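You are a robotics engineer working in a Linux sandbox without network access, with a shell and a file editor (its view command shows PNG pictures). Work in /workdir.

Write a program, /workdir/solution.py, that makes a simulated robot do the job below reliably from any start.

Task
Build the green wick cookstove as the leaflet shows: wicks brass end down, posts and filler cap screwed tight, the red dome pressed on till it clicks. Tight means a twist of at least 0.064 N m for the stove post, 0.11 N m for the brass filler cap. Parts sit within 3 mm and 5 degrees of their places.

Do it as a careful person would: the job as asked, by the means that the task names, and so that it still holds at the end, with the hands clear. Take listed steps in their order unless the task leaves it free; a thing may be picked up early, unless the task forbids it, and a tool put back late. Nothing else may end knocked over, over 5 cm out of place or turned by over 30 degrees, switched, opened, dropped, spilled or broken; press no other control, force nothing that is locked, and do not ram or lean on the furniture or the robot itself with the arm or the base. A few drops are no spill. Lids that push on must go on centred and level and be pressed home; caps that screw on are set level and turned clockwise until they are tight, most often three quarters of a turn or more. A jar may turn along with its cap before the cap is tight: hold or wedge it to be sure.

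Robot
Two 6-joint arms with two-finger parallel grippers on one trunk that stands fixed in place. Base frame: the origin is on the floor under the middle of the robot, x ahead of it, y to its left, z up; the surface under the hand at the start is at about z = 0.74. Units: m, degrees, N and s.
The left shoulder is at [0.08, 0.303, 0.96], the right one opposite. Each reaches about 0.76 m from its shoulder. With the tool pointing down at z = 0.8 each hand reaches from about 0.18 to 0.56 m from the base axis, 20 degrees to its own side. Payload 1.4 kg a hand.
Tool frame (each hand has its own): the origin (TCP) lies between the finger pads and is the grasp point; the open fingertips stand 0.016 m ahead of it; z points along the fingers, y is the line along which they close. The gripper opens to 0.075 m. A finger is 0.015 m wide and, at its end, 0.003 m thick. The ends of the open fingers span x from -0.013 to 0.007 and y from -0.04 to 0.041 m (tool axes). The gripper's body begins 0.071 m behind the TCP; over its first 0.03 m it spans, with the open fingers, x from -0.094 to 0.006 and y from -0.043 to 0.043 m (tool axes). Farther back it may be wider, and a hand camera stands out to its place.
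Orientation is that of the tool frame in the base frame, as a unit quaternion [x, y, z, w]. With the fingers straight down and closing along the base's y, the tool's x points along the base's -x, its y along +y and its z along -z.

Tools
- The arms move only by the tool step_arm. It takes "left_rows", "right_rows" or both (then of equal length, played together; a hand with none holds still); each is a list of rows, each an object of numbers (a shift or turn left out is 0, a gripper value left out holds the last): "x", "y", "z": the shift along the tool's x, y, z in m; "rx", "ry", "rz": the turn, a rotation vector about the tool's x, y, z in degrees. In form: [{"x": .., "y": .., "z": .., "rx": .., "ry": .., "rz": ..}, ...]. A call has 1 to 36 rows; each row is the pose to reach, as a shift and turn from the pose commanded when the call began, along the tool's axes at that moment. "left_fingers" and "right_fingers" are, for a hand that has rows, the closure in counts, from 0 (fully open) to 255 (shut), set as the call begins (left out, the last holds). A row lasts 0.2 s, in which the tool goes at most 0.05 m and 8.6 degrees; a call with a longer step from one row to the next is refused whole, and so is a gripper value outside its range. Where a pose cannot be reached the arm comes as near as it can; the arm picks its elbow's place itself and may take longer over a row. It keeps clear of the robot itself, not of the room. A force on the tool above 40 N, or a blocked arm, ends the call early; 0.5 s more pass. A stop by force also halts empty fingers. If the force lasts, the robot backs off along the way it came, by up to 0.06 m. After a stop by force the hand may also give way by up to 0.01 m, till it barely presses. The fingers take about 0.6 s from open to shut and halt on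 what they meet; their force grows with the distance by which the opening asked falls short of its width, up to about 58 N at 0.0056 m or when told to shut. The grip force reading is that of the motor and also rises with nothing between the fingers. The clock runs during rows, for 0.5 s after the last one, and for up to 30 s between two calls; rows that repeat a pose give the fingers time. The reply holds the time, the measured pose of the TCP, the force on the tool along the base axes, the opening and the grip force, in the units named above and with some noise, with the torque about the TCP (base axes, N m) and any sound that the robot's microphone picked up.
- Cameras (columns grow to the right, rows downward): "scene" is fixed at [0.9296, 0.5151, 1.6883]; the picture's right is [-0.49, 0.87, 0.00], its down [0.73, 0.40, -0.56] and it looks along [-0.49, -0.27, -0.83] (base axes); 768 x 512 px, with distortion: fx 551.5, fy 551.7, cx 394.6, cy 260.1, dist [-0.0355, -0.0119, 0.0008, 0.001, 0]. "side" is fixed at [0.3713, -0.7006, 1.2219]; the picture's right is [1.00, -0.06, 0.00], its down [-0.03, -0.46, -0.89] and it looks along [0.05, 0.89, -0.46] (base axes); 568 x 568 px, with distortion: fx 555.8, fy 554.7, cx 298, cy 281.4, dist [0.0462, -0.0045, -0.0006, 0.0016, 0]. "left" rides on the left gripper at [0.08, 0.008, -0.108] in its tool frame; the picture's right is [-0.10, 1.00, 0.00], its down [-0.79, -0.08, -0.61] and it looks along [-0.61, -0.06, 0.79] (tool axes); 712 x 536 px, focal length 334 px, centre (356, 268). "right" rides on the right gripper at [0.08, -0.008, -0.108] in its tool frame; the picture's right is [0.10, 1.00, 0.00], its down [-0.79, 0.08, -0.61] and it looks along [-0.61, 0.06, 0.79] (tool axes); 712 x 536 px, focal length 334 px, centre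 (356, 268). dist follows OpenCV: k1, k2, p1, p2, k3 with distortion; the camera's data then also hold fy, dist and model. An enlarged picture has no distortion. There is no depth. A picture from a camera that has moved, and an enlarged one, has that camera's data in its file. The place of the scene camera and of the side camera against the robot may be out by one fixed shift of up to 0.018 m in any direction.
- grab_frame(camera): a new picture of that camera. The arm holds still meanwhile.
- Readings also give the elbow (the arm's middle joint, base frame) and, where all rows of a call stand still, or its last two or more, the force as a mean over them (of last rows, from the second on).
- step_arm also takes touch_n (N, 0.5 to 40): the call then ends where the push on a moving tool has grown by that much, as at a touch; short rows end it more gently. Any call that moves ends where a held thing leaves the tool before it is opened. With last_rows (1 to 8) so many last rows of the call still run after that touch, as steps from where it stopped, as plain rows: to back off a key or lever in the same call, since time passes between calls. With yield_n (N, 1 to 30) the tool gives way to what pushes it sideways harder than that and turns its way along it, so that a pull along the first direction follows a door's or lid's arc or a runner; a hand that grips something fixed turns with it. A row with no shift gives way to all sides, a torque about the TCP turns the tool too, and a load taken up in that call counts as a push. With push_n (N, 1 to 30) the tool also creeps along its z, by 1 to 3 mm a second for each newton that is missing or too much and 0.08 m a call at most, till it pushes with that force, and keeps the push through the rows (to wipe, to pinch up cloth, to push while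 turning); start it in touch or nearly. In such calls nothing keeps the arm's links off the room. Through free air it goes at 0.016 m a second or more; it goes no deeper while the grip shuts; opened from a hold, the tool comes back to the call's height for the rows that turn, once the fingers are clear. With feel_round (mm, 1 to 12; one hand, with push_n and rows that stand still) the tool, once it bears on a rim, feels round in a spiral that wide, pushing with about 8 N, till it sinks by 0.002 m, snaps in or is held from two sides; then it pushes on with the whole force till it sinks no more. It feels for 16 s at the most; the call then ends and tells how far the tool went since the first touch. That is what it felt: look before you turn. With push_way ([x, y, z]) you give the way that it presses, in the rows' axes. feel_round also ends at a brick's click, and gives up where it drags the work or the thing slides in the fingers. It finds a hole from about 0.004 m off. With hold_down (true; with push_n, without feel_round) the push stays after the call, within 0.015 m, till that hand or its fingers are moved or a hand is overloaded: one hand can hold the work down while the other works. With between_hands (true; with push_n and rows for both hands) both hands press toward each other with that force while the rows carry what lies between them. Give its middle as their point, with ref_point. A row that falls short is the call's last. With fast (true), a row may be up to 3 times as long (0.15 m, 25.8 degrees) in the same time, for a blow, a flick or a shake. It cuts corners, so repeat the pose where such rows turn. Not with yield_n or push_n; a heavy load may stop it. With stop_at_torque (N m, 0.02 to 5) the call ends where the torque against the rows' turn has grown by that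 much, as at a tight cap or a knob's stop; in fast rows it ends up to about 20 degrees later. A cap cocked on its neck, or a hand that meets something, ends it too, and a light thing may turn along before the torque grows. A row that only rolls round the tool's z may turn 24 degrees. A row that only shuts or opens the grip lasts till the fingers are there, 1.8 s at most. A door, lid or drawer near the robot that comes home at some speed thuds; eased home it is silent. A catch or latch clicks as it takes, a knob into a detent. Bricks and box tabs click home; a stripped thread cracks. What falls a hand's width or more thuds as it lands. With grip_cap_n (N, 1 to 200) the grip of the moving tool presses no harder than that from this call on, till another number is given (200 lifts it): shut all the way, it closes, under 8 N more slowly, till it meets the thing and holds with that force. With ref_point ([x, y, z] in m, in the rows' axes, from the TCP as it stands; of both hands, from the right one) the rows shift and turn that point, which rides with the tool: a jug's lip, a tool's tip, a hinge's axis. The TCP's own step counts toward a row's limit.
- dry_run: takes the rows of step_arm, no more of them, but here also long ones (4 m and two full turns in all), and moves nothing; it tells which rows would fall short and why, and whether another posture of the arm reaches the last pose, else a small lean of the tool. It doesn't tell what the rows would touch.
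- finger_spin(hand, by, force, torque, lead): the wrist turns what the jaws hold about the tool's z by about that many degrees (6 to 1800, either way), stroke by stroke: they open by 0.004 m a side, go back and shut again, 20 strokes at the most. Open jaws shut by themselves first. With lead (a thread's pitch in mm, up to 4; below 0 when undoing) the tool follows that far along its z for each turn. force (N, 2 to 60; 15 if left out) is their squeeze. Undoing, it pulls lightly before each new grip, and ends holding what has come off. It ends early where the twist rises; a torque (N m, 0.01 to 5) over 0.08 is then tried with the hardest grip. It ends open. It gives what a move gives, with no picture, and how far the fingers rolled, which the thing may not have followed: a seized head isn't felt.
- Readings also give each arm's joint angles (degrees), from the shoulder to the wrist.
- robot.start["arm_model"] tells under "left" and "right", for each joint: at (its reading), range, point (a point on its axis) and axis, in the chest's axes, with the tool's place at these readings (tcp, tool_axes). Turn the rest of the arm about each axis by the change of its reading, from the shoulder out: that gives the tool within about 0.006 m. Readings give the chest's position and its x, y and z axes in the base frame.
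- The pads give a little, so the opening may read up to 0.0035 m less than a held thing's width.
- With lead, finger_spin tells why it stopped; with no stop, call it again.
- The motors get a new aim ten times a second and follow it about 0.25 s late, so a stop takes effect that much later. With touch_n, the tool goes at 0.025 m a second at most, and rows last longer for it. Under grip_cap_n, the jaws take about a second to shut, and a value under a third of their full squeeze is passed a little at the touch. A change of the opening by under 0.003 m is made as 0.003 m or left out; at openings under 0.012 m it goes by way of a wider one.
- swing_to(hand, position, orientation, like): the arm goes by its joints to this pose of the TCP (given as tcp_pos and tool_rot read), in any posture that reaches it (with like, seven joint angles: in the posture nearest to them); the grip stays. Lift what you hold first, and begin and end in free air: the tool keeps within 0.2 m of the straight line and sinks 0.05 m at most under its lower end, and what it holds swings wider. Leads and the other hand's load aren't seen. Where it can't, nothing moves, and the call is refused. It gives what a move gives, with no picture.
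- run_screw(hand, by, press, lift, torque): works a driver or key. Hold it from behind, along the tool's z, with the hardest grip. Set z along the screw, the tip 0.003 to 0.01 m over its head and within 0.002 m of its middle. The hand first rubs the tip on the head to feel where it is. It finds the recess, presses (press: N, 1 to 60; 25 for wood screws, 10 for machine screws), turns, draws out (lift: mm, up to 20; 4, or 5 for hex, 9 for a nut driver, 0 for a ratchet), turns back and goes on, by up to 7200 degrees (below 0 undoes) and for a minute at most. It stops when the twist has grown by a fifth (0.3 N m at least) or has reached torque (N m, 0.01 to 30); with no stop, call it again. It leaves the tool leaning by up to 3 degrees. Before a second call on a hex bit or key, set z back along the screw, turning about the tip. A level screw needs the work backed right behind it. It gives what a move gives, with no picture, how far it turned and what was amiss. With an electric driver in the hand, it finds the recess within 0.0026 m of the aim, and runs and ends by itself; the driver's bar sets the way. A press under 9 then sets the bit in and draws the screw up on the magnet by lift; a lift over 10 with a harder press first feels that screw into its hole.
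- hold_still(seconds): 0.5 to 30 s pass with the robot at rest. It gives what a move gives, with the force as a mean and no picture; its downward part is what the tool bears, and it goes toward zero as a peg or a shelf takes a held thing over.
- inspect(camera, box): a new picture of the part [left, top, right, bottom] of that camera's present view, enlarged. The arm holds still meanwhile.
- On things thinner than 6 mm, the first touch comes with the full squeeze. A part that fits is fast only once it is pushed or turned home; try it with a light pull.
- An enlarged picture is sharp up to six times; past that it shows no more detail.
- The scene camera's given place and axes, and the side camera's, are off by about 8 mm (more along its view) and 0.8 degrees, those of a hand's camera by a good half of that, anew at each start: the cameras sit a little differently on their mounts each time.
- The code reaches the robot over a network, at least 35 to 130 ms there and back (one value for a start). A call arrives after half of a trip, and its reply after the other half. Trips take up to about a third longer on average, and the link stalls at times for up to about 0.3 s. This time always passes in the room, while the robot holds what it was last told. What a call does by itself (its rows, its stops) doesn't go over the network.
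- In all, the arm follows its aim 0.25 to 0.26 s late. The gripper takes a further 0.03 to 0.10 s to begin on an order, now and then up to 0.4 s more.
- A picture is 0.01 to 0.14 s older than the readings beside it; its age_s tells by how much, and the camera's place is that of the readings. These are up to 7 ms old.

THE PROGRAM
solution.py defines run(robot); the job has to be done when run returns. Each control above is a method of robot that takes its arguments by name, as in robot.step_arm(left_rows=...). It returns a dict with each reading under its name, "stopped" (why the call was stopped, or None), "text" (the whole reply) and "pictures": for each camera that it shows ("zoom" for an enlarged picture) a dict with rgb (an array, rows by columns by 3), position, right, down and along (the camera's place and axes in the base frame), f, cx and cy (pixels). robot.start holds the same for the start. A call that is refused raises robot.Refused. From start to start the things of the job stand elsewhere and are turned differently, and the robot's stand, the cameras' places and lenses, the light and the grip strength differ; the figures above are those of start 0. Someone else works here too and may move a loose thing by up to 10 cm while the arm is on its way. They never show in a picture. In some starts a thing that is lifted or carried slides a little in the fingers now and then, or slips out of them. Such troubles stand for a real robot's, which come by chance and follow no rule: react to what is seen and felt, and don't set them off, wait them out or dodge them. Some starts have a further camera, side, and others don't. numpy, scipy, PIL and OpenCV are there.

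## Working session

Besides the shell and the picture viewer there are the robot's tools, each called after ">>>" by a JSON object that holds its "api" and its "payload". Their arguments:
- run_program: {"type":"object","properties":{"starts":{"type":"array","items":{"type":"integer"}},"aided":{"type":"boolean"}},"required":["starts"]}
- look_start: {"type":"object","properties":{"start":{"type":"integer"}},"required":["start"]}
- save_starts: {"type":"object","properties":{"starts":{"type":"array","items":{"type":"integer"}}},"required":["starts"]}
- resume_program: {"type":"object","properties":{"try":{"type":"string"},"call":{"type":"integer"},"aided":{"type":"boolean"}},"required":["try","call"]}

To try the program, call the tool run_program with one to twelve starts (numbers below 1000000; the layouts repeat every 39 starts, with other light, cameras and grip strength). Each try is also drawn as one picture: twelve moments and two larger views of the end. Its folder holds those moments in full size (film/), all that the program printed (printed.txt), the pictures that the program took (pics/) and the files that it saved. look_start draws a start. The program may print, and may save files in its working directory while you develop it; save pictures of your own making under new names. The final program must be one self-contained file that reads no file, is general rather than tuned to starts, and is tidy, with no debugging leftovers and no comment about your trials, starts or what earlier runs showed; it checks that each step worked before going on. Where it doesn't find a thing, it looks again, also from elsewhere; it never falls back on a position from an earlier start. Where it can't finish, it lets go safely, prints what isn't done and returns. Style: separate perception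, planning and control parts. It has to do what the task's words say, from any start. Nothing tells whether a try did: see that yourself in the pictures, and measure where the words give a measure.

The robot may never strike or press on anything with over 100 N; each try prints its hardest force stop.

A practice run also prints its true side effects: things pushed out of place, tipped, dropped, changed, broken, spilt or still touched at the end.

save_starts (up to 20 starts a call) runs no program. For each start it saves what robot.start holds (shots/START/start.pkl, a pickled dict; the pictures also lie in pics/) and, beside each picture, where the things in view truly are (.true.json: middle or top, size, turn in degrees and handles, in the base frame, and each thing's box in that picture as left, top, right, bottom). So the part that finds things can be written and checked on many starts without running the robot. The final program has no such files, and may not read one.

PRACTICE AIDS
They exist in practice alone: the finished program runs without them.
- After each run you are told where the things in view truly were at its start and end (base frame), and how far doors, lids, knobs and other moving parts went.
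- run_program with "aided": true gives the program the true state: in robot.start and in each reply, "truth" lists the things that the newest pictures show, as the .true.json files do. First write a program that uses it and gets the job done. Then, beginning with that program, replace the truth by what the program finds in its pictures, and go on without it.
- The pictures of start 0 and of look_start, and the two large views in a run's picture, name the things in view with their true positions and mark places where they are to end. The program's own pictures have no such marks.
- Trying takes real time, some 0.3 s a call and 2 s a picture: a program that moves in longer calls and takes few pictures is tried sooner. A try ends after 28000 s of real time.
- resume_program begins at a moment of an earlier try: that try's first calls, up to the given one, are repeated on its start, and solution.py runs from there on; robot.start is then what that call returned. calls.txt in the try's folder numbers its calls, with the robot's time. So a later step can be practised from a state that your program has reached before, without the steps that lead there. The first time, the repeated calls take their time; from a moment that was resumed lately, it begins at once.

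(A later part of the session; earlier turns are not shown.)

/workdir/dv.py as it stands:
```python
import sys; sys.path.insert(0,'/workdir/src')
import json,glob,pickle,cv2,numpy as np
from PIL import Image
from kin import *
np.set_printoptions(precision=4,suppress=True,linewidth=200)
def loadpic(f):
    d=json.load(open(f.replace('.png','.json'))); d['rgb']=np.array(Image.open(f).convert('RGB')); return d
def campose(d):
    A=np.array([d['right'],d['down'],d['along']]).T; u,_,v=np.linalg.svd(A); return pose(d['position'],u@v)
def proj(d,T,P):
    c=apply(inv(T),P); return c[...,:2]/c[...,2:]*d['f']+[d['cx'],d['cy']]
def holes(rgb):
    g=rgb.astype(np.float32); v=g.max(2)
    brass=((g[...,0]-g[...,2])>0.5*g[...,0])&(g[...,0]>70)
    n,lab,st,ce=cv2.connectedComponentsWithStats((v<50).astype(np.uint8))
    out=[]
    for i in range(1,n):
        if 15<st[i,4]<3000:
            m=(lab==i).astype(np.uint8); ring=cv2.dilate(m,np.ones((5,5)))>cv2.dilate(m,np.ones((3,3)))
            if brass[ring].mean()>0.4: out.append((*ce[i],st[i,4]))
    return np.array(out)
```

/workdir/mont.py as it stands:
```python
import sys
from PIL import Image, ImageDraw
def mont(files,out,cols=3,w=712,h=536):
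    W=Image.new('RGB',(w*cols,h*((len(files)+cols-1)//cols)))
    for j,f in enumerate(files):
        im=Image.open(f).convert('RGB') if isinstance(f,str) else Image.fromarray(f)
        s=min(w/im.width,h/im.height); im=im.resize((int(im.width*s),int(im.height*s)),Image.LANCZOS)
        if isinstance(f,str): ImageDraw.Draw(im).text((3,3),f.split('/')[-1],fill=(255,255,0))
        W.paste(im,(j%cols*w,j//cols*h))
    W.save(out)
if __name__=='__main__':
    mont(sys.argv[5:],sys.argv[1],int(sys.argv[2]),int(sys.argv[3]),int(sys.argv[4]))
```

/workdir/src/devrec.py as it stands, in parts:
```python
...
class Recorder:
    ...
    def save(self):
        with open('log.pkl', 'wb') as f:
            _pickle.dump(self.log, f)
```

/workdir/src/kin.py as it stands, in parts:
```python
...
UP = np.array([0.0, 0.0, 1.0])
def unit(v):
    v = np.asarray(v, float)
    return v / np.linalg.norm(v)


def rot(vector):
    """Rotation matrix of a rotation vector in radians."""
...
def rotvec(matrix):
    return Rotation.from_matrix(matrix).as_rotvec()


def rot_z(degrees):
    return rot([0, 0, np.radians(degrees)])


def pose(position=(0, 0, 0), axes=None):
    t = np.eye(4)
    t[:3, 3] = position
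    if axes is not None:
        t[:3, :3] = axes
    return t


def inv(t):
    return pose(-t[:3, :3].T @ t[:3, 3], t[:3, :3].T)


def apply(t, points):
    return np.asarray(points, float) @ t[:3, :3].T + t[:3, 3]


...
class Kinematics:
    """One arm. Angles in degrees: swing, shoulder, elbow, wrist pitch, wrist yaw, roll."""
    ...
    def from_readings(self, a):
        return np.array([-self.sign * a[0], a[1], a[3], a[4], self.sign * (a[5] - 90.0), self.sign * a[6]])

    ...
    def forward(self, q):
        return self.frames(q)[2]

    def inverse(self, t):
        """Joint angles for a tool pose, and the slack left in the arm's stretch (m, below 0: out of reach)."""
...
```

```bash
cd /workdir; cat >> dv.py <<'E'
def views(run):
    """(tag, side, q, picture) of each full hand picture of a survey"""
    log=pickle.load(open(run+'/log.pkl','rb')); out=[]
    files={}
    for f in glob.glob(run+'/pics/*.json'):
        d=json.load(open(f)); files[(tuple(d['position']),tuple(d['along']),d['f'],d['cx'],d['age_s'])]=f.replace('.json','.png')
    tag=None
    for name,kw,r,p in log:
        if name=='note':
            if kw=='view': tag=r
            continue
        if 'left_tcp_pos' in r: last=r
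        for c,d in p.items():
            f=files.get((tuple(d['position']),tuple(d['along']),d['f'],d['cx'],d['age_s']))
            out.append(dict(tag=tag,cam=kw.get('camera'),kind=c,r=last,file=f,d=d))
    return out
E
cat > fit1.py <<'E'
from dv import *
from scipy.optimize import least_squares
runs={'runs/005_start0':(.509,.112,-79),'runs/006_start14':(.653,.199,93),'runs/006_start20':(.547,.013,-10)}
data=[]
for run,tk in runs.items():
  for side in ('left','right'):
    K=Kinematics(side); V=[v for v in views(run) if v['tag'] and v['tag'][0]=='tank' and v['kind']==side]
    M=[inv(K.forward(K.from_readings(v['r'][side+'_joint angles'])))@campose(v['d']) for v in V]
    M=pose(np.mean([m[:3,3] for m in M],0),Rotation.from_matrix([m[:3,:3] for m in M]).mean().as_matrix())
    print(side,M[:3,3],np.degrees(rotvec(M[:3,:3])))
    obs=[]
    for v in V:
        d=loadpic(v['file']); h=holes(d['rgb']); T=campose(d); q=K.inverse(T@inv(M))[0]
        a=np.radians(np.arange(8)*45+tk[2]+22.5); P=np.c_[tk[0]+.036*np.cos(a),tk[1]+.036*np.sin(a),np.full(8,.843)]
        u=proj(d,T,P)
        if len(h)<8: continue
        best=min(((np.min(np.linalg.norm((u+hh[:2]-u[0])[:,None]-h[None,:,:2],axis=2),1).sum(),hh[:2]-u[0]) for hh in h),key=lambda x:x[0])
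        idx=np.argmin(np.linalg.norm((u+best[1])[:,None]-h[None,:,:2],axis=2),1)
        if len(set(idx))<8: continue
        def res(x): return (proj(d,pose(T[:3,3]+x[:3],rot(x[3:])@T[:3,:3]),P)-h[idx,:2]-.5).ravel()
        s=least_squares(res,np.zeros(6))
        if np.sqrt(2*s.cost/10)>.3: continue
        obs.append(dict(q=q,uv=h[idx,:2]+.5,d={k:d[k] for k in('f','cx','cy')},err=s.x,file=v['file']))
    print(run,side,len(obs),'/',len(V), np.degrees(np.mean([o['err'][3:] for o in obs],0)) if obs else '')
    data.append(dict(run=run,side=side,M=M,tk=tk,obs=obs))
pickle.dump(data,open('v/fit1.pkl','wb'))
E
python3 fit1.py
```

```text
left [ 0.0798  0.0076 -0.1074] [-28.4843 -31.3592  91.76  ]
runs/005_start0 left 11 / 22 [-0.2193 -1.1864 -3.9699]
right [ 0.0799 -0.008  -0.1081] [-30.5749 -27.7431  81.0739]
runs/005_start0 right 0 / 12 
left [ 0.0803  0.0079 -0.1079] [-28.4581 -31.2975  91.7137]
runs/006_start14 left 8 / 22 [ 1.8384  1.2285 -1.2044]
right [ 0.0798 -0.0076 -0.1079] [-30.5813 -27.6552  81.0851]
runs/006_start14 right 0 / 12 
left [ 0.0802  0.0076 -0.1077] [-28.4664 -31.4416  91.7447]
runs/006_start20 left 3 / 22 [-1.593  -1.8398  0.0366]
right [ 0.0797 -0.0076 -0.108 ] [-30.5036 -27.758   81.0824]
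runs/006_start20 right 1 / 12 [-5.6602  0.6556 -0.4262]
```

```bash
cd /workdir; python3 mont.py v/a.png 5 400 301 $(ls runs/005_start0/pics/*_right.png | sed -n 2,6p) $(ls runs/006_start14/pics/*_left.png | sed -n 2,6p) $(ls runs/006_start20/pics/*_left.png | sed -n 2,6p) $(ls runs/006_start20/pics/*_right.png | sed -n 2,6p)
```

```text
(no output)
```

View /workdir/v/a.png

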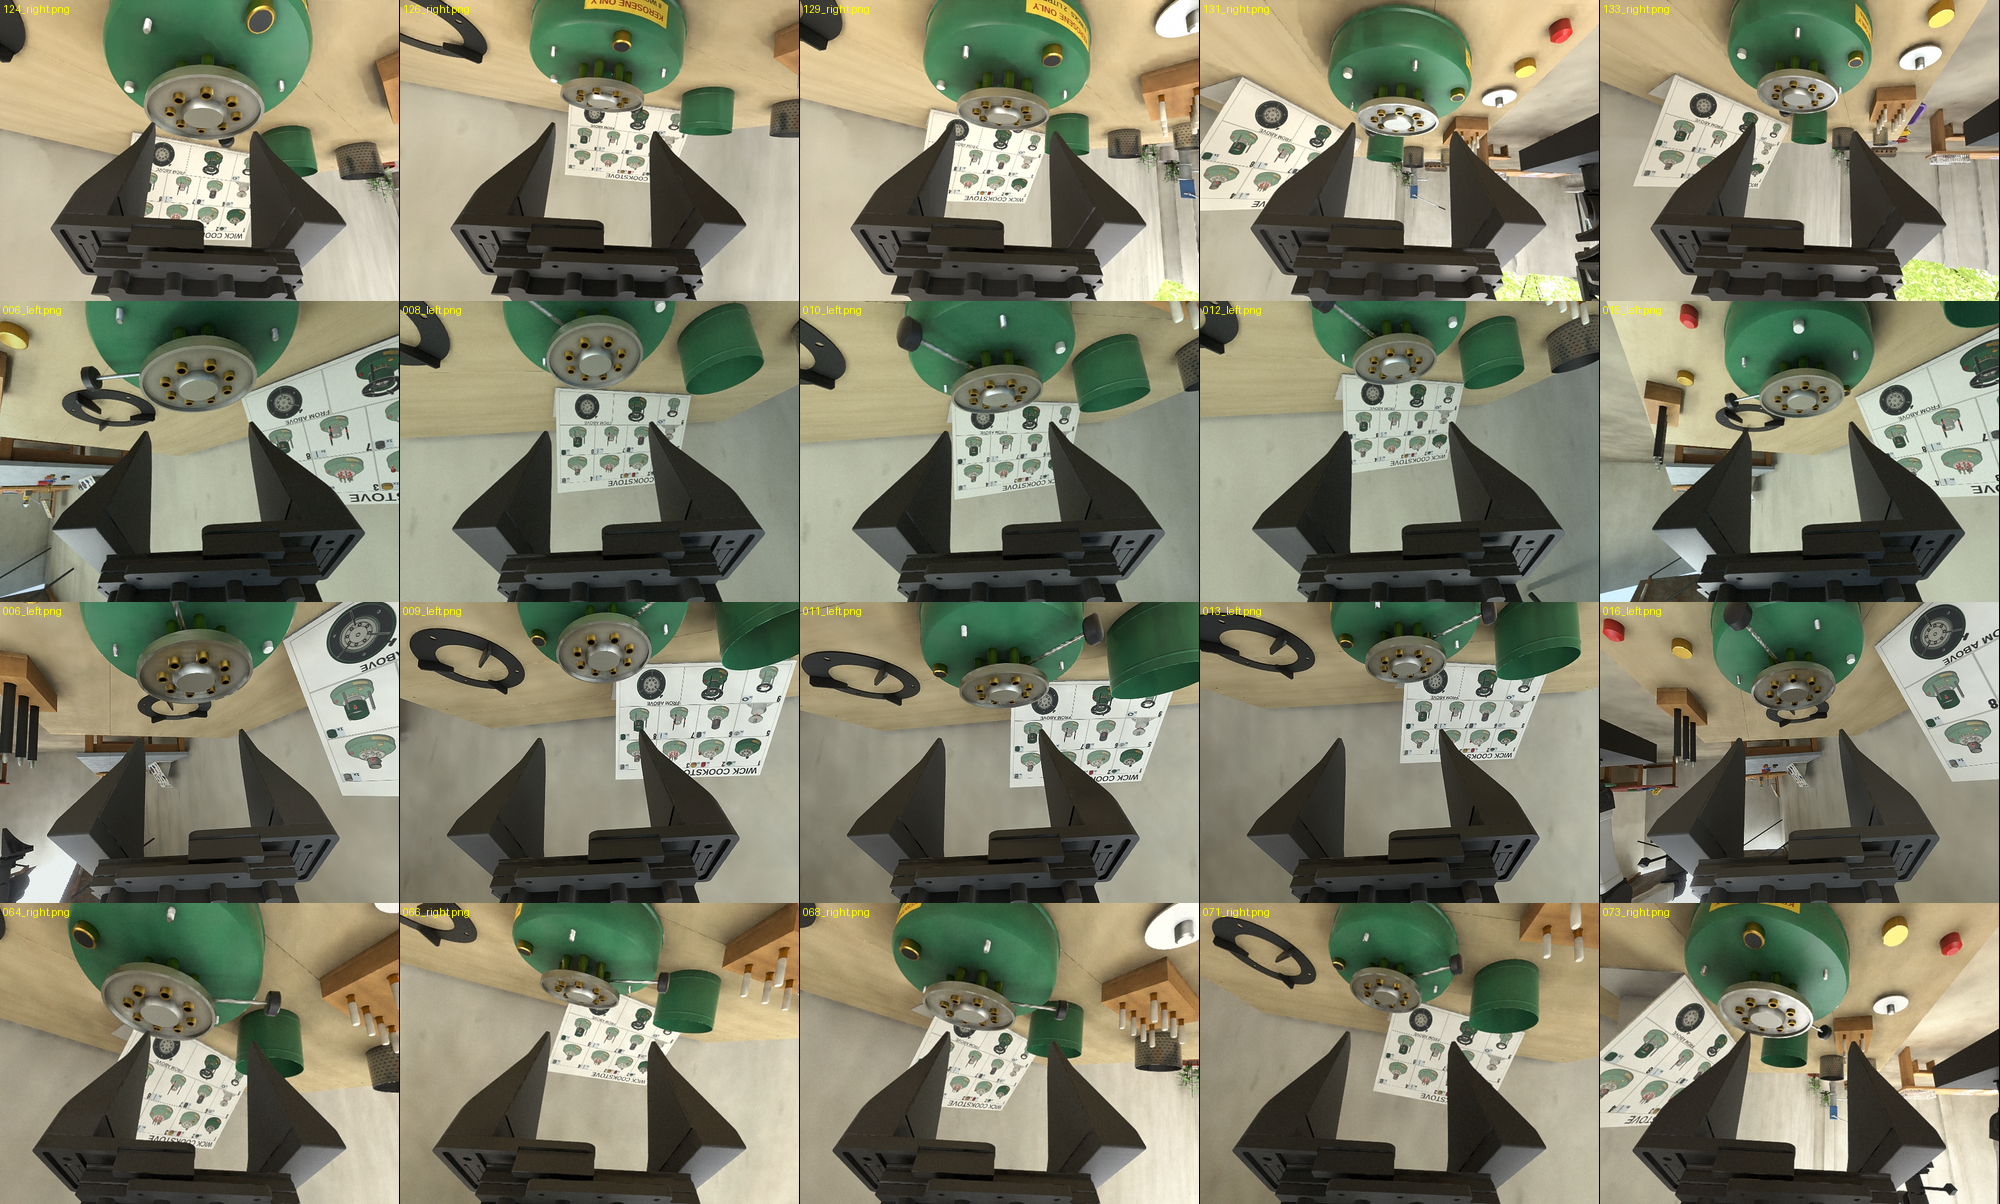

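```bash
cd /workdir; cat > prof.py <<'E'
from dv import *
from scipy.optimize import least_squares
def grads(rgb,s=0.7):
    g=cv2.GaussianBlur(np.sqrt(rgb.astype(np.float32))*16,(0,0),s)
    return cv2.Sobel(g,cv2.CV_32F,1,0,ksize=3)/8,cv2.Sobel(g,cv2.CV_32F,0,1,ksize=3)/8
def accumulate(V,centre,rs,zs,n=90):
    """V: list of (d,Tcam in the part's frame)"""
    a=np.linspace(0,2*np.pi,n,endpoint=False); acc=np.zeros((len(zs),len(rs))); cnt=acc.copy()
    for d,T in V:
        gx,gy=grads(d['rgb'])
        R_,Z_,A_=np.meshgrid(rs,zs,a)
        P=np.stack([centre[0]+R_*np.cos(A_),centre[1]+R_*np.sin(A_),Z_],-1)
        u=proj(d,T,P); t=np.roll(u,-1,2)-np.roll(u,1,2); t/=np.linalg.norm(t,axis=-1,keepdims=True)+1e-9
        sh=u.shape[:3]; m=(u-.5).reshape(sh[0],-1,2).astype(np.float32)
        X=cv2.remap(gx,m,None,cv2.INTER_LINEAR).reshape(*sh,3);Y=cv2.remap(gy,m,None,cv2.INTER_LINEAR).reshape(*sh,3)
        e=np.linalg.norm(X*t[...,1:]-Y*t[...,:1],axis=-1)-np.linalg.norm(X*t[...,:1]+Y*t[...,1:],axis=-1)
        ok=(u[...,0]>1)&(u[...,0]<710)&(u[...,1]>1)&(u[...,1]<534)
        acc+=(np.sqrt(np.clip(e,0,30))*ok).sum(2); cnt+=ok.sum(2)
    return acc/np.maximum(cnt,1)
def peaks(acc,rs,zs,k=14):
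    mx=cv2.dilate(acc.astype(np.float32),np.ones((7,7)))==acc.astype(np.float32)
    i,j=np.nonzero(mx); o=np.argsort(-acc[i,j])[:k]
    return [(round(rs[j[q]]*1000,2),round(zs[i[q]]*1000,2),round(acc[i[q],j[q]],2)) for q in o]
def show(acc,f):
    a=np.clip((acc-np.percentile(acc,20))/(acc.max()-np.percentile(acc,20)),0,1)[::-1]
    Image.fromarray((a**.8*255).astype(np.uint8)).resize((a.shape[1]*2,a.shape[0]*2)).save(f)
def tankviews():
    V=[]
    a=np.radians(np.arange(8)*45+22.5); P=np.c_[.036*np.cos(a),.036*np.sin(a),np.full(8,.104)]
    for run,tk in {'runs/004_start0':(.509,.112,-79),'runs/005_start0':(.509,.112,-79),'runs/006_start14':(.653,.199,93),'runs/006_start20':(.547,.013,-10)}.items():
      for f in sorted(glob.glob(run+'/pics/*_left.png')+glob.glob(run+'/pics/*_zoom.png')):
        d=loadpic(f)
        if d['rgb'].shape[1]!=712: continue
        h=holes(d['rgb']); T=inv(pose([tk[0],tk[1],.74],rot_z(tk[2])))@campose(d); u=proj(d,T,P)
        if len(h)<8: continue
        best=min(((np.min(np.linalg.norm((u+hh[:2]-u[0])[:,None]-h[None,:,:2],axis=2),1).sum(),hh[:2]-u[0]) for hh in h),key=lambda x:x[0])
        idx=np.argmin(np.linalg.norm((u+best[1])[:,None]-h[None,:,:2],axis=2),1)
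        if len(set(idx))<8: continue
        F=lambda x:pose(T[:3,3]+x[:3],rot(x[3:])@T[:3,:3])
        s=least_squares(lambda x:(proj(d,F(x),P)-h[idx,:2]-.5).ravel(),np.zeros(6))
        if np.sqrt(2*s.cost/10)<.2: V.append((d,F(s.x)))
    return V
if __name__=='__main__':
    V=tankviews(); print(len(V)); pickle.dump(V,open('v/tankviews.pkl','wb'))
    rs=np.arange(.015,.125,.0004); zs=np.arange(-.01,.115,.0004)
    acc=accumulate(V,(0,0),rs,zs,60); print(peaks(acc,rs,zs,24)); show(acc,'v/a.png')
    rs=np.arange(.002,.009,.0001); zs=np.arange(.09,.11,.0001)
    a=np.radians(22.5); acc=sum(accumulate(V,(.036*np.cos(a+k*np.pi/4),.036*np.sin(a+k*np.pi/4)),rs,zs,24) for k in range(0,8,2)); print(peaks(acc,rs,zs,6))
E
python3 prof.py | sed 's/np.float64//g'
```

```text
35
[((62.6), (104.0), (4.08)), ((59.4), (104.0), (3.61)), ((21.4), (107.2), (3.53)), ((106.2), (58.8), (3.2)), ((62.6), (95.2), (2.68)), ((59.8), (97.6), (2.48)), ((25.8), (99.2), (1.61)), ((39.8), (104.4), (1.52)), ((48.6), (111.2), (1.51)), ((79.8), (87.6), (1.47)), ((31.8), (104.4), (1.47)), ((76.2), (91.6), (1.42)), ((40.2), (114.8), (1.38)), ((29.0), (101.6), (1.35)), ((33.0), (111.6), (1.33)), ((31.0), (114.8), (1.32)), ((26.6), (111.2), (1.27)), ((83.8), (91.6), (1.18)), ((80.6), (75.6), (1.14)), ((83.0), (71.6), (1.09)), ((40.6), (96.0), (1.08)), ((124.2), (25.2), (1.07)), ((87.8), (71.2), (1.07)), ((105.4), (79.2), (1.05))]
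[((3.8), (104.1), (21.89)), ((6.3), (98.8), (10.39))]
```

View /workdir/v/a.png

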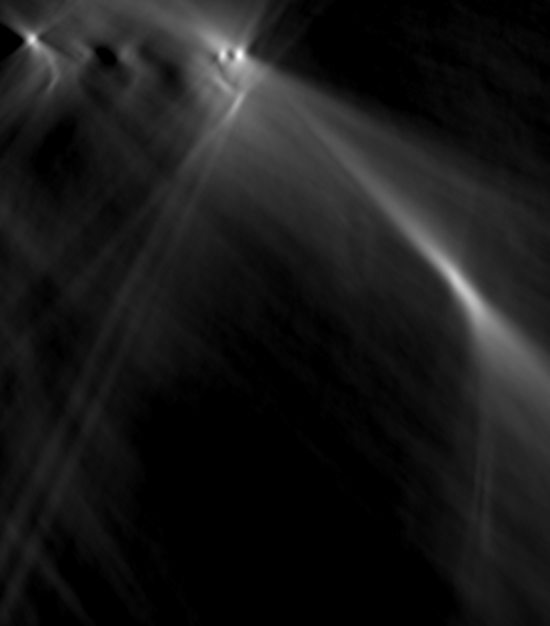

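```bash
cd /workdir; cat > src/shapes.py <<'E'
from kin import *
from scipy.spatial import ConvexHull

MM = 1e-3

# How the colour (r, g, b) steps when going from outside a thing's outline into it.
ANY, DARK, GREEN, WHITE, BRASS, RED = ((0, 0, 0), (-1, -1, -1), (-1, 1, 0), (0, 0, 1), (1, 0.3, -1.3), (1, -1, 0))


class Edges:
    """Points on edges, with the edge's direction, the way out of the thing, a weight and a colour step."""
    FIELDS = ('point', 'along', 'out', 'weight', 'step')

    def __init__(self, point, along, out, weight, step):
        n = len(point)
        self.point = np.reshape(point, (n, 3))
        self.along, self.out, self.step = (np.broadcast_to(np.asarray(v, float), (n, 3)) for v in (along, out, step))
        self.weight = np.broadcast_to(np.asarray(weight, float), (n,))

    def __getitem__(self, keep):
        return Edges(*(getattr(self, f)[keep] for f in self.FIELDS))

    def __len__(self):
        return len(self.point)

    def moved(self, t):
        r = t[:3, :3].T
        return Edges(apply(t, self.point), self.along @ r, self.out @ r, self.weight, self.step)

    @classmethod
    def join(cls, many):
        many = list(many) or [Edges(np.zeros((0, 3)), UP, UP, 0, ANY)]
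        return cls(*(np.concatenate([getattr(e, f) for e in many]) for f in cls.FIELDS))


def line_edges(a, b, out, weight, step, gap):
    n = int(np.linalg.norm(b - a) / gap)
    share = ((np.arange(n) + 0.5) / max(n, 1))[:, None]
    return Edges(a + share * (b - a), unit(b - a), out, weight, step)


class Lathe:
    """A solid turned about an upright axis. The profile holds (radius, height, weight of that edge) in mm and
    runs with the solid on its left. A weight below 0 counts only where the edge is part of the outline."""

    def __init__(self, profile, step=ANY, at=(0, 0), sides=1.0, solid=True):
        profile = np.array(profile, float)
        self.rz, self.weight = profile[:, :2] * MM, profile[:, 2]
        self.at, self.step, self.sides, self.solid = np.array([at[0], at[1], 0.0]) * MM, np.array(step, float), sides, solid
        run = np.diff(self.rz, axis=0)
        self.normal = np.c_[run[:, 1], -run[:, 0]] / np.linalg.norm(run, axis=1)[:, None]
        self.level = np.sum(self.normal * self.rz[:-1], axis=1)

    def edges(self, eye, gap):
        e = eye - self.at
        found = []
        for i, ((r, z), weight) in enumerate(zip(self.rz, self.weight)):
            if weight == 0 or r == 0:
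                continue
            n = int(np.clip(2 * np.pi * r / gap, 10, 160))
            a = (np.arange(n) + 0.5) * 2 * np.pi / n
            radial = np.c_[np.cos(a), np.sin(a), np.zeros(n)]
            pair = [(i - 1) % len(self.normal), i % len(self.normal)]
            facing = [self.normal[k, 0] * (radial @ e) + self.normal[k, 1] * e[2] > self.level[k] for k in pair]
            outline = facing[0] != facing[1]
            out = self.normal[pair].sum(axis=0)
            ring = Edges(self.at + r * radial + z * UP, radial[:, [1, 0, 2]] * [-1, 1, 0], out[0] * radial + out[1] * UP,
                         abs(weight), outline[:, None] * self.step)
            found.append(ring[outline | (facing[0] & (weight > 0))])
        for k, (nr, nz) in enumerate(self.normal):
            cosine = (self.level[k] - nz * e[2]) / (nr * np.hypot(e[0], e[1]) + 1e-12)
            if self.sides and nr > 0.5 and abs(cosine) < 1:
                for a in np.arctan2(e[1], e[0]) + np.arccos(cosine) * np.array([-1, 1]):
                    radial = np.array([np.cos(a), np.sin(a), 0.0])
                    ends = [self.at + r * radial + z * UP for r, z in self.rz[k:k + 2]]
                    found.append(line_edges(*ends, nr * radial + nz * UP, self.sides, self.step, gap))
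        return found

    def hides(self, eye, points):
        hidden = np.zeros(len(points), bool)
        if not self.solid:
            return hidden
        p = points - self.at
        d = eye - points
        d = d / np.linalg.norm(d, axis=1)[:, None]
        aa, bb, cc = d[:, 0] ** 2 + d[:, 1] ** 2, p[:, 0] * d[:, 0] + p[:, 1] * d[:, 1], p[:, 0] ** 2 + p[:, 1] ** 2
        near = np.flatnonzero(cc - np.minimum(bb, 0) ** 2 / (aa + 1e-12) < (self.rz[:, 0].max() + 1e-6) ** 2)
        if len(near) == 0:
            return hidden
        aa, bb, cc, pz, dz = (v[near, None] for v in (aa, bb, cc, p[:, 2], d[:, 2]))
        nr, nz = self.normal.T
        k0, k1 = self.level - nz * pz, nz * dz
        a, b, c = nr ** 2 * aa - k1 ** 2, nr ** 2 * bb + k0 * k1, nr ** 2 * cc - k0 ** 2
        spread = np.where(nr == 0, 0.0, b * b - a * c)
        run = np.diff(self.rz, axis=0)
        for sign in (-1, 1):
            t = (-b + sign * np.sqrt(np.abs(spread))) / (a + 1e-18)
            dr, dh = np.sqrt(np.abs(aa * t * t + 2 * bb * t + cc)) - self.rz[:-1, 0], pz + t * dz - self.rz[:-1, 1]
            share = (dr * run[:, 0] + dh * run[:, 1]) / np.sum(run ** 2, axis=1)
            hit = (spread >= 0) & (t > 0.7 * MM) & (share >= 0) & (share <= 1) & (np.abs(dr * nr + dh * nz) < 1e-5)
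            hidden[near] |= hit.any(axis=1)
        return hidden


class Spot(Lathe):
    """A flat round patch, such as the mouth of a hole, whose colour steps all round."""

    def __init__(self, radius, height, step, at=(0, 0), weight=1.0):
        super().__init__([(radius, height - 0.1, 0), (radius, height, weight), (0, height, 0)], step, at, 0, False)

    def edges(self, eye, gap):
        return [Edges(e.point, e.along, (e.point - self.at) * [1, 1, 0], e.weight, self.step) for e in super().edges(eye, gap)]


class Hull:
    """A convex solid given by its corners in mm."""

    def __init__(self, corners, step=ANY, weight=1.0, crease=0.0):
        self.corners = np.array(corners, float) * MM
        self.step, self.weight, self.crease = np.array(step, float), weight, crease
        hull = ConvexHull(self.corners)
        self.planes = hull.equations
        self.lines = [(np.intersect1d(hull.simplices[i], hull.simplices[k]), i, k)
                      for i, around in enumerate(hull.neighbors) for k in around
                      if i < k and self.planes[i, :3] @ self.planes[k, :3] < 0.9999]

    def edges(self, eye, gap):
        facing = self.planes[:, :3] @ eye + self.planes[:, 3] > 0
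        found = []
        for ends, i, k in self.lines:
            outline = facing[i] != facing[k]
            weight = self.weight if outline else self.crease * facing[i]
            if weight:
                found.append(line_edges(*self.corners[ends], self.planes[i, :3] + self.planes[k, :3], weight, self.step * outline, gap))
        return found

    def hides(self, eye, points):
        d = eye - points
        rate = d / np.linalg.norm(d, axis=1)[:, None] @ self.planes[:, :3].T
        t = -(points @ self.planes[:, :3].T + self.planes[:, 3]) / np.where(rate == 0, 1e-12, rate)
        enter, leave = np.where(rate < 0, t, 0).max(axis=1), np.where(rate >= 0, t, np.inf).min(axis=1)
        return (leave > enter + 0.7 * MM) & (enter < np.linalg.norm(d, axis=1))


def box(x, y, z, turn=0.0, **style):
    return Hull([rot_z(turn) @ [a, b, c] for a in x for b in y for c in z], **style)


def polar(radius, degrees):
    return radius * np.array([np.cos(np.radians(degrees)), np.sin(np.radians(degrees))])


def hidden_by(bodies, eye, points):
    """Which points lie behind any of the bodies, each given as (solids, pose)."""
    hidden = np.zeros(len(points), bool)
    for solids, t in bodies:
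        back = inv(t)
        e, p = apply(back, eye), apply(back, points)
        for solid in solids:
            hidden |= solid.hides(e, p)
    return hidden
E
cat > src/vision.py <<'E'
from shapes import *
import cv2


class Picture:
    """A picture without distortion, and the camera's place as the robot gave it."""

    def __init__(self, data):
        rgb = np.asarray(data['rgb'])
        self.f, self.centre = data['f'], np.array([data['cx'], data['cy']], float)
        if 'dist' in data:
            k = np.array([[self.f, 0, data['cx'] - 0.5], [0, data.get('fy', self.f), data['cy'] - 0.5], [0, 0, 1]])
            square = k.copy()
            square[1, 1] = self.f
            rgb = cv2.undistort(rgb, k, np.array(data['dist'], float), None, square)
        self.rgb = rgb
        self.size = np.array(rgb.shape[1::-1])
        self.smooth = cv2.GaussianBlur(rgb.astype(np.float32), (0, 0), 0.6)
        u, _, v = np.linalg.svd(np.array([data['right'], data['down'], data['along']]).T)
        self.given = pose(data['position'], u @ v)

    def pixels(self, points):
        """Where points, given in the camera's axes, show."""
        return points[..., :2] / np.maximum(points[..., 2:], 1e-3) * self.f + self.centre

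    def rays(self, pixels):
        xy = (np.asarray(pixels, float) - self.centre) / self.f
        return np.concatenate([xy, np.ones(xy.shape[:-1] + (1,))], axis=-1)

    def inside(self, pixels, margin=3):
        return np.all((pixels > margin) & (pixels < self.size - margin), axis=-1)

    def sample(self, pixels, image=None):
        image = self.smooth if image is None else image
        flat = (pixels - 0.5).astype(np.float32).reshape(-1, 2)
        padded = np.concatenate([flat, np.zeros((-len(flat) % 512 + 512, 2), np.float32)]).reshape(-1, 512, 2)
        values = cv2.remap(image, padded, None, cv2.INTER_LINEAR, borderMode=cv2.BORDER_REPLICATE)
        return values.reshape((-1,) + image.shape[2:])[:len(flat)].reshape(pixels.shape[:-1] + image.shape[2:])

    def normals(self, edges):
        """The edges' normals in the picture, pointing out of the thing."""
        at = self.pixels(edges.point)
        along, out = (self.pixels(edges.point + 1e-4 * v) - at for v in (edges.along, edges.out))
        normal = along[:, ::-1] * [1, -1] / (np.linalg.norm(along, axis=1)[:, None] + 1e-12)
        return normal * np.where(np.sum(normal * out, axis=1) < 0, -1, 1)[:, None]

    def contrast(self, edges, reach):
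        """How strongly the picture steps at each whole pixel along each edge's normal."""
        at, normal = self.pixels(edges.point), self.normals(edges)
        spots = at[:, None] + np.arange(-reach - 2, reach + 3)[None, :, None] * normal[:, None]
        along = (normal[:, ::-1] * [1, -1])[:, None]
        colour = sum(self.sample(spots + k * along) for k in (-1.2, 0, 1.2)) / 3
        inward = (colour[:, :-2] - colour[:, 2:]) / 2
        grey = inward.mean(axis=2, keepdims=True)
        size = np.sqrt(np.sum(grey ** 2 + 4 * (inward - grey) ** 2, axis=2) / 3)
        wrong_way = np.sum(inward * edges.step[:, None], axis=2) < 0
        return size * np.where(wrong_way, 0.25, 1.0) * self.inside(spots[:, 1:-1], 2)


def visible_edges(picture, solids, t, others=(), gap=6.0):
    """The edges of a thing at pose t (camera's axes) that nothing hides, in the camera's axes."""
    eye = inv(t)[:3, 3]
    edges = Edges.join(e for s in solids for e in s.edges(eye, gap * np.linalg.norm(eye) / picture.f)).moved(t)
    edges = edges[(edges.point[:, 2] > 0.02) & picture.inside(picture.pixels(edges.point))]
    return edges[~hidden_by([(solids, t)] + list(others), np.zeros(3), edges.point)]


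def nudge(t, step):
    """The pose shifted and turned along its own axes."""
    return t @ pose(step[:3], rot(step[3:]))


def offset(a, b):
    """The step that nudges pose a to pose b."""
    d = inv(a) @ b
    return np.r_[d[:3, 3], rotvec(d[:3, :3])]


def spread(shift, turn):
    """Covariance of a pose from standard deviations in mm and degrees."""
    return np.diag(np.r_[np.broadcast_to(shift, 3) * MM, np.radians(np.broadcast_to(turn, 3))] ** 2)


def carry(t):
    """Matrix that turns a step of the frame t into the same step of the frame that t is given in."""
    r, (x, y, z) = t[:3, :3], t[:3, 3]
    return np.block([[r, np.array([[0, -z, y], [z, 0, -x], [-y, x, 0]]) @ r], [np.zeros((3, 3)), r]])


def edge_rates(picture, edges, normal, t):
    """How many pixels each edge point moves along its normal for each unit of a step of the pose t."""
    p = edges.point
    push = np.c_[normal, -np.sum(normal * p[:, :2], axis=1) / p[:, 2]] * (picture.f / p[:, 2:])
    return np.c_[push @ t[:3, :3], np.cross(p - t[:3, 3], push) @ t[:3, :3]]


def edge_candidates(picture, edges, reach, count=4):
    """The offsets of the strongest steps along each normal, and how much each is to be believed."""
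    c = picture.contrast(edges, reach)
    before, mid, after = c[:, :-2], c[:, 1:-1], c[:, 2:]
    peak = np.where((mid >= before) & (mid > after) & (mid > 1.5), mid, 0)
    best = np.argsort(-peak, axis=1)[:, :count]
    place = np.arange(-reach, reach + 1) + 0.5 * (before - after) / np.minimum(before - 2 * mid + after, -1e-6)
    strength = np.take_along_axis(peak, best, 1)
    return np.where(strength > 0, np.take_along_axis(place, best, 1), 0), strength ** 2 / (strength ** 2 + 5.0 ** 2)


class Fit:
    """A thing's pose in the camera's axes, what the picture alone tells of it, and how well the edges agree."""

    def __init__(self, t, information, score, count):
        self.pose, self.information, self.score, self.count = t, information, score, count


def refine(picture, solids, start, covariance, others=(), blur=(4.0, 2.5, 1.5, 1.0, 0.7), prior=None):
    """Pulls a model's edges onto the picture's, trusting ever nearer edges only."""
    t, prior = start, start if prior is None else prior
    belief = np.linalg.inv(covariance)
    information, score, count = np.zeros((6, 6)), 0.0, 0
    for width in blur:
        edges = visible_edges(picture, solids, t, others)
        count = len(edges)
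        if count < 8:
            return Fit(start, np.zeros((6, 6)), 0.0, count)
        place, trust = edge_candidates(picture, edges, int(np.ceil(2.5 * width)) + 1)
        rates = edge_rates(picture, edges, picture.normals(edges), t)
        share = edges.weight / (0.8 * width) ** 2 * min(1.0, 120.0 / count)
        step, away = np.zeros(6), offset(prior, t)
        for _ in range(6):
            miss = place - (rates @ step)[:, None]
            near = trust * np.exp(-0.5 * (miss / width) ** 2)
            pull = near / (near.sum(axis=1, keepdims=True) + 0.15) * share[:, None]
            information = rates.T @ (rates * pull.sum(axis=1)[:, None])
            step = np.linalg.solve(information + belief, rates.T @ np.sum(pull * place, axis=1) - belief @ away)
        score = np.average((trust * np.exp(-0.5 * (miss / 1.2) ** 2)).max(axis=1), weights=edges.weight)
        t = nudge(t, step)
    return Fit(t, information, score, count)


def slide(picture, solids, t, reach, others=(), keep=3):
    """The poses, swung about the camera by up to reach pixels, at which the model's edges lie best on the picture's."""
    edges = visible_edges(picture, solids, t, others)
    if len(edges) < 8:
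        return []
    edges = edges[::len(edges) // 250 + 1]
    stride = max(1.5, reach / 24)
    c = picture.contrast(edges, int(1.5 * reach) + 2) if reach < 8 else None
    grid = np.arange(-reach, reach + 0.1, stride)
    shifts = np.stack(np.meshgrid(grid, grid), axis=-1)
    soft = cv2.GaussianBlur(picture.smooth, (0, 0), 0.7 * stride)
    at, normal = picture.pixels(edges.point), picture.normals(edges)
    spots = at + shifts[:, :, None]
    inward = picture.sample(spots - stride * normal, soft) - picture.sample(spots + stride * normal, soft)
    grey = inward.mean(axis=-1, keepdims=True)
    size = np.sqrt(np.sum(grey ** 2 + 4 * (inward - grey) ** 2, axis=-1) / 3)
    size *= np.where(np.sum(inward * edges.step, axis=-1) < 0, 0.2, 1.0) * picture.inside(spots)
    total = (size / (size + 15) @ edges.weight).astype(np.float32)
    peaks = np.argwhere(total == cv2.dilate(total, np.ones((5, 5))))
    peaks = peaks[np.argsort(-total[tuple(peaks.T)])[:keep]]
    middle = at.mean(axis=0)
    return [pose(axes=rot(np.cross(unit(picture.rays(middle)), unit(picture.rays(middle + shifts[tuple(p)]))))) @ t for p in peaks]
E
cat >> dv.py <<'E'
from vision import *
def draw(pic,items,scale=1,rgb=None):
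    im=cv2.resize(pic.rgb if rgb is None else rgb,None,fx=scale,fy=scale,interpolation=cv2.INTER_CUBIC)
    cols=[(255,0,255),(0,255,255),(255,255,0),(255,0,0)]
    for k,e in enumerate(items):
        for u in pic.pixels(e.point)*scale:
            im[min(int(u[1]),im.shape[0]-1),min(int(u[0]),im.shape[1]-1)]=cols[k%4]
            if scale>1: cv2.circle(im,(int(u[0]),int(u[1])),1,cols[k%4],-1)
    return im
from mont import mont
E
cat > t1.py <<'E'
from prof import *
V=pickle.load(open('v/tankviews.pkl','rb'))
# small features on the tank's top: scan (radius, angle) for vertical pins by whiteness / brass
acc={}
xs=np.arange(-.16,.16,.0005)
for z in (.068,):
    X,Y=np.meshgrid(xs,xs); P=np.stack([X,Y,np.full_like(X,z)],-1); ims=[]
    for d,T in V:
        if d['f']>400: continue
        u=proj(d,T,P); im=cv2.remap(d['rgb'],(u-.5).astype(np.float32),None,cv2.INTER_LINEAR).astype(np.float32)
        im[~((u[...,0]>1)&(u[...,0]<710)&(u[...,1]>1)&(u[...,1]<300))]=np.nan; ims.append(im)
    Image.fromarray(np.nan_to_num(np.nanmedian(ims,0)).astype(np.uint8)[::-1]).save('v/a.png')
E
python3 t1.py 2>/dev/null
```

```text
(no output)
```

View /workdir/v/a.png

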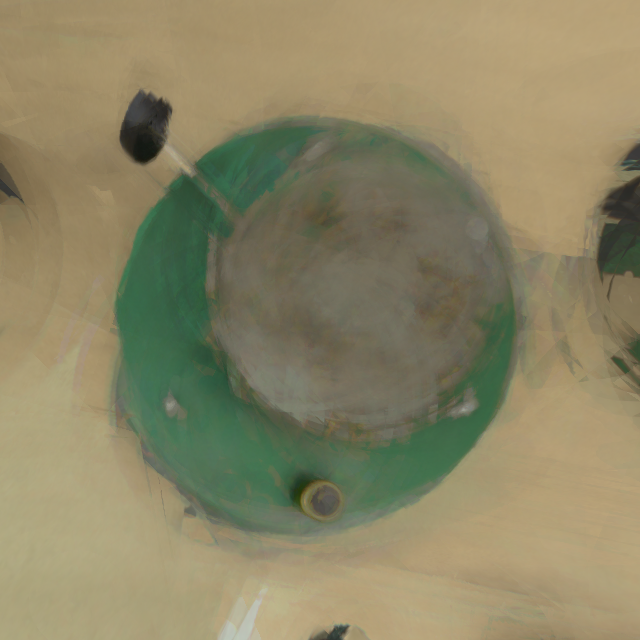

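```bash
cd /workdir; cat > shapefit.py <<'E'
from dv import *
from scipy.spatial import cKDTree
def shapefit(fn,par,free,V,widths=(2.5,1.5,1,1,.7,.7),others=None,sd=3.0,posecov=None,quiet=False):
    """V: list of [picture, pose]; par: dict in mm"""
    par=dict(par); p0=dict(par); n=len(free); V0=[v[1].copy() for v in V]
    for width in widths:
        base=fn(par); alt=[fn({**par,k:par[k]+.15}) for k in free]
        H=np.eye(n)/sd**2; g=np.array([(p0[k]-par[k])/sd**2 for k in free]); back=[]; sc=[]
        for vi,v in enumerate(V):
            pic,t=v[:2]; oth=v[2] if len(v)>2 else ()
            e=visible_edges(pic,base,t,oth,gap=4)
            if len(e)<20: back.append(None); continue
            u=pic.pixels(e.point); nn=pic.normals(e); w_=width*max(1,pic.f/334)**.5
            place,trust=edge_candidates(pic,e,int(2.5*w_)+2)
            near=trust*np.exp(-.5*(place/w_)**2); pull=near/(near.sum(1,keepdims=True)+.15)*e.weight[:,None]/w_**2
            sc.append((trust*np.exp(-.5*(place/1.2)**2)).max(1).mean())
            w=pull.sum(1); b=(pull*place).sum(1)
            A=edge_rates(pic,e,nn,t); B=np.zeros((len(e),n)); eye=inv(t)[:3,3]
            for j,m in enumerate(alt):
                e2=Edges.join(x for s in m for x in s.edges(eye,4*np.linalg.norm(eye)/pic.f)).moved(t)
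                dd,i=cKDTree(np.c_[e2.point,e2.along*2e-3]).query(np.c_[e.point,e.along*2e-3])
                dv_=e2.point[i]-e.point; dv_-=np.sum(dv_*e.along,1)[:,None]*e.along
                B[:,j]=np.sum((pic.pixels(e.point+dv_)-u)*nn,1)/.15*(np.linalg.norm(dv_,axis=1)<.0004)
            bel=np.linalg.inv(spread(20,5) if posecov is None else posecov)
            Haa=A.T@(A*w[:,None])+bel; Hab=A.T@(B*w[:,None]); ga=A.T@b-bel@offset(V0[vi],t)
            S=np.linalg.solve(Haa,np.c_[Hab,ga]); H+=B.T@(B*w[:,None])-Hab.T@S[:,:n]; g+=B.T@b-Hab.T@S[:,n]; back.append(S)
        x=np.linalg.solve(H,g)
        for k,dx in zip(free,x): par[k]+=dx
        for v,S in zip(V,back):
            if S is not None: v[1]=nudge(v[1],S[:,n]-S[:,:n]@x)
    if not quiet: print('score',np.round(np.mean(sc),3),{k:(round(float(par[k]),2),round(float(s),2)) for k,s in zip(free,np.sqrt(np.diag(np.linalg.inv(H))))})
    return par
E
cat > t2.py <<'E'
from shapefit import *
def tank(p):
    p=type('P',(),p)
    s=[Lathe([(0,0,0),(p.foot,0,0),(114,p.lip0,-.3),(114,p.lip1,-.3),(p.body,p.lip2,0),(p.body,p.sh0,-1),(p.r1,p.sh1,-1),(p.r2,p.sh2,-1),(0,p.sh2,0)],GREEN),
       Lathe([(0,p.t0,0),(p.rim,p.t0,1),(p.rim,p.t1,1),(p.rin,p.t1,1),(p.rin,p.fl,.5),(p.boss,p.fl,.3),(p.boss,p.b1,.3),(p.btop,p.b2,1),(0,p.b2,0)]),
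       Lathe([(0,62,0),(40,62,0),(40,p.t0,0),(0,p.t0,0)],sides=0)]
    for k in range(8):
        at=polar(p.ring,22.5+45*k)
        s+=[Lathe([(0,p.fl,0),(p.tube,p.fl,.7),(p.tube,p.tt,1),(0,p.tt,0)],BRASS,at),Spot(p.hole,p.tt,DARK,at)]
    for a in (-30,90,210): s.append(Lathe([(0,p.sh2,0),(p.stud,p.sh2,1),(p.stud,p.s1,-1),(p.stop,p.s2,-1),(0,p.s2,0)],WHITE,polar(p.sr,a)))
    s.append(Lathe([(0,p.sh2,0),(p.peg,p.sh2,1),(p.peg,p.p1,-1),(p.ptop,p.p2,-1),(0,p.p2,0)],WHITE,(p.px,p.py)))
    s+=[Lathe([(0,p.sh2,0),(p.neck,p.sh2,.5),(p.neck,p.n1,-1),(p.ntop,p.n2,-1),(0,p.n2,0)],BRASS,(0,-p.nr)),Spot(p.nin,p.n2,(-1,0,1),(0,-p.nr))]
    return s
par=dict(foot=112,lip0=2,lip1=6,lip2=8,body=112,sh0=52,r1=109.5,sh1=57,r2=103,sh2=60,t0=92,rim=64.3,t1=101,rin=61,fl=95,boss=26,b1=99,btop=22,b2=104,ring=37,tube=6.3,tt=101,hole=4,
  stud=3,s1=71,stop=2,s2=72,sr=88,peg=6,p1=68,ptop=5,p2=69,px=80,py=46,neck=11,n1=69,ntop=10,n2=70,nr=92,nin=8)
if __name__=='__main__':
    V0=pickle.load(open('v/tankviews.pkl','rb')); V=[]
    for d,T in V0:
        T=T.copy(); T[:3,3]=(T[:3,3]-[0,0,.104])*37/36+[0,0,.101]; V.append([Picture(d),inv(T)])
    import time; t0=time.time()
    free=[k for k in par if k not in('b2','foot','lip0','ring')]
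    par=shapefit(tank,par,free,V); print(time.time()-t0)
    pickle.dump((par,V),open('v/tankfit.pkl','wb'))
    mont([draw(p,[visible_edges(p,tank(par),t,gap=3)],1)[:400] for p,t in [V[i] for i in (0,3,17,30)]],'v/a.png',2,900,506)
E
python3 t2.py
```

```text
score 0.731 {'lip1': (9.43, 2.62), 'lip2': (8.0, 3.0), 'body': (113.13, 0.05), 'sh0': (45.96, 0.15), 'r1': (109.26, 0.08), 'sh1': (54.34, 0.09), 'r2': (103.0, 3.0), 'sh2': (56.05, 0.12), 't0': (91.63, 0.03), 'rim': (64.45, 0.01), 't1': (100.88, 0.02), 'rin': (61.08, 0.01), 'fl': (94.88, 0.02), 'boss': (25.99, 0.02), 'b1': (98.57, 0.06), 'btop': (21.96, 0.01), 'tube': (6.01, 0.01), 'tt': (100.84, 0.02), 'hole': (3.93, 0.01), 'stud': (2.43, 0.03), 's1': (65.65, 0.27), 'stop': (-0.11, 0.15), 's2': (73.74, 0.24), 'sr': (88.54, 0.04), 'peg': (6.0, 0.08), 'p1': (62.94, 0.2), 'ptop': (2.31, 1.7), 'p2': (65.64, 1.23), 'px': (80.62, 0.09), 'py': (46.46, 0.11), 'neck': (10.03, 0.05), 'n1': (66.52, 0.28), 'ntop': (9.86, 0.13), 'n2': (66.92, 0.08), 'nr': (93.05, 0.04), 'nin': (8.24, 0.04)}
72.88985633850098
```

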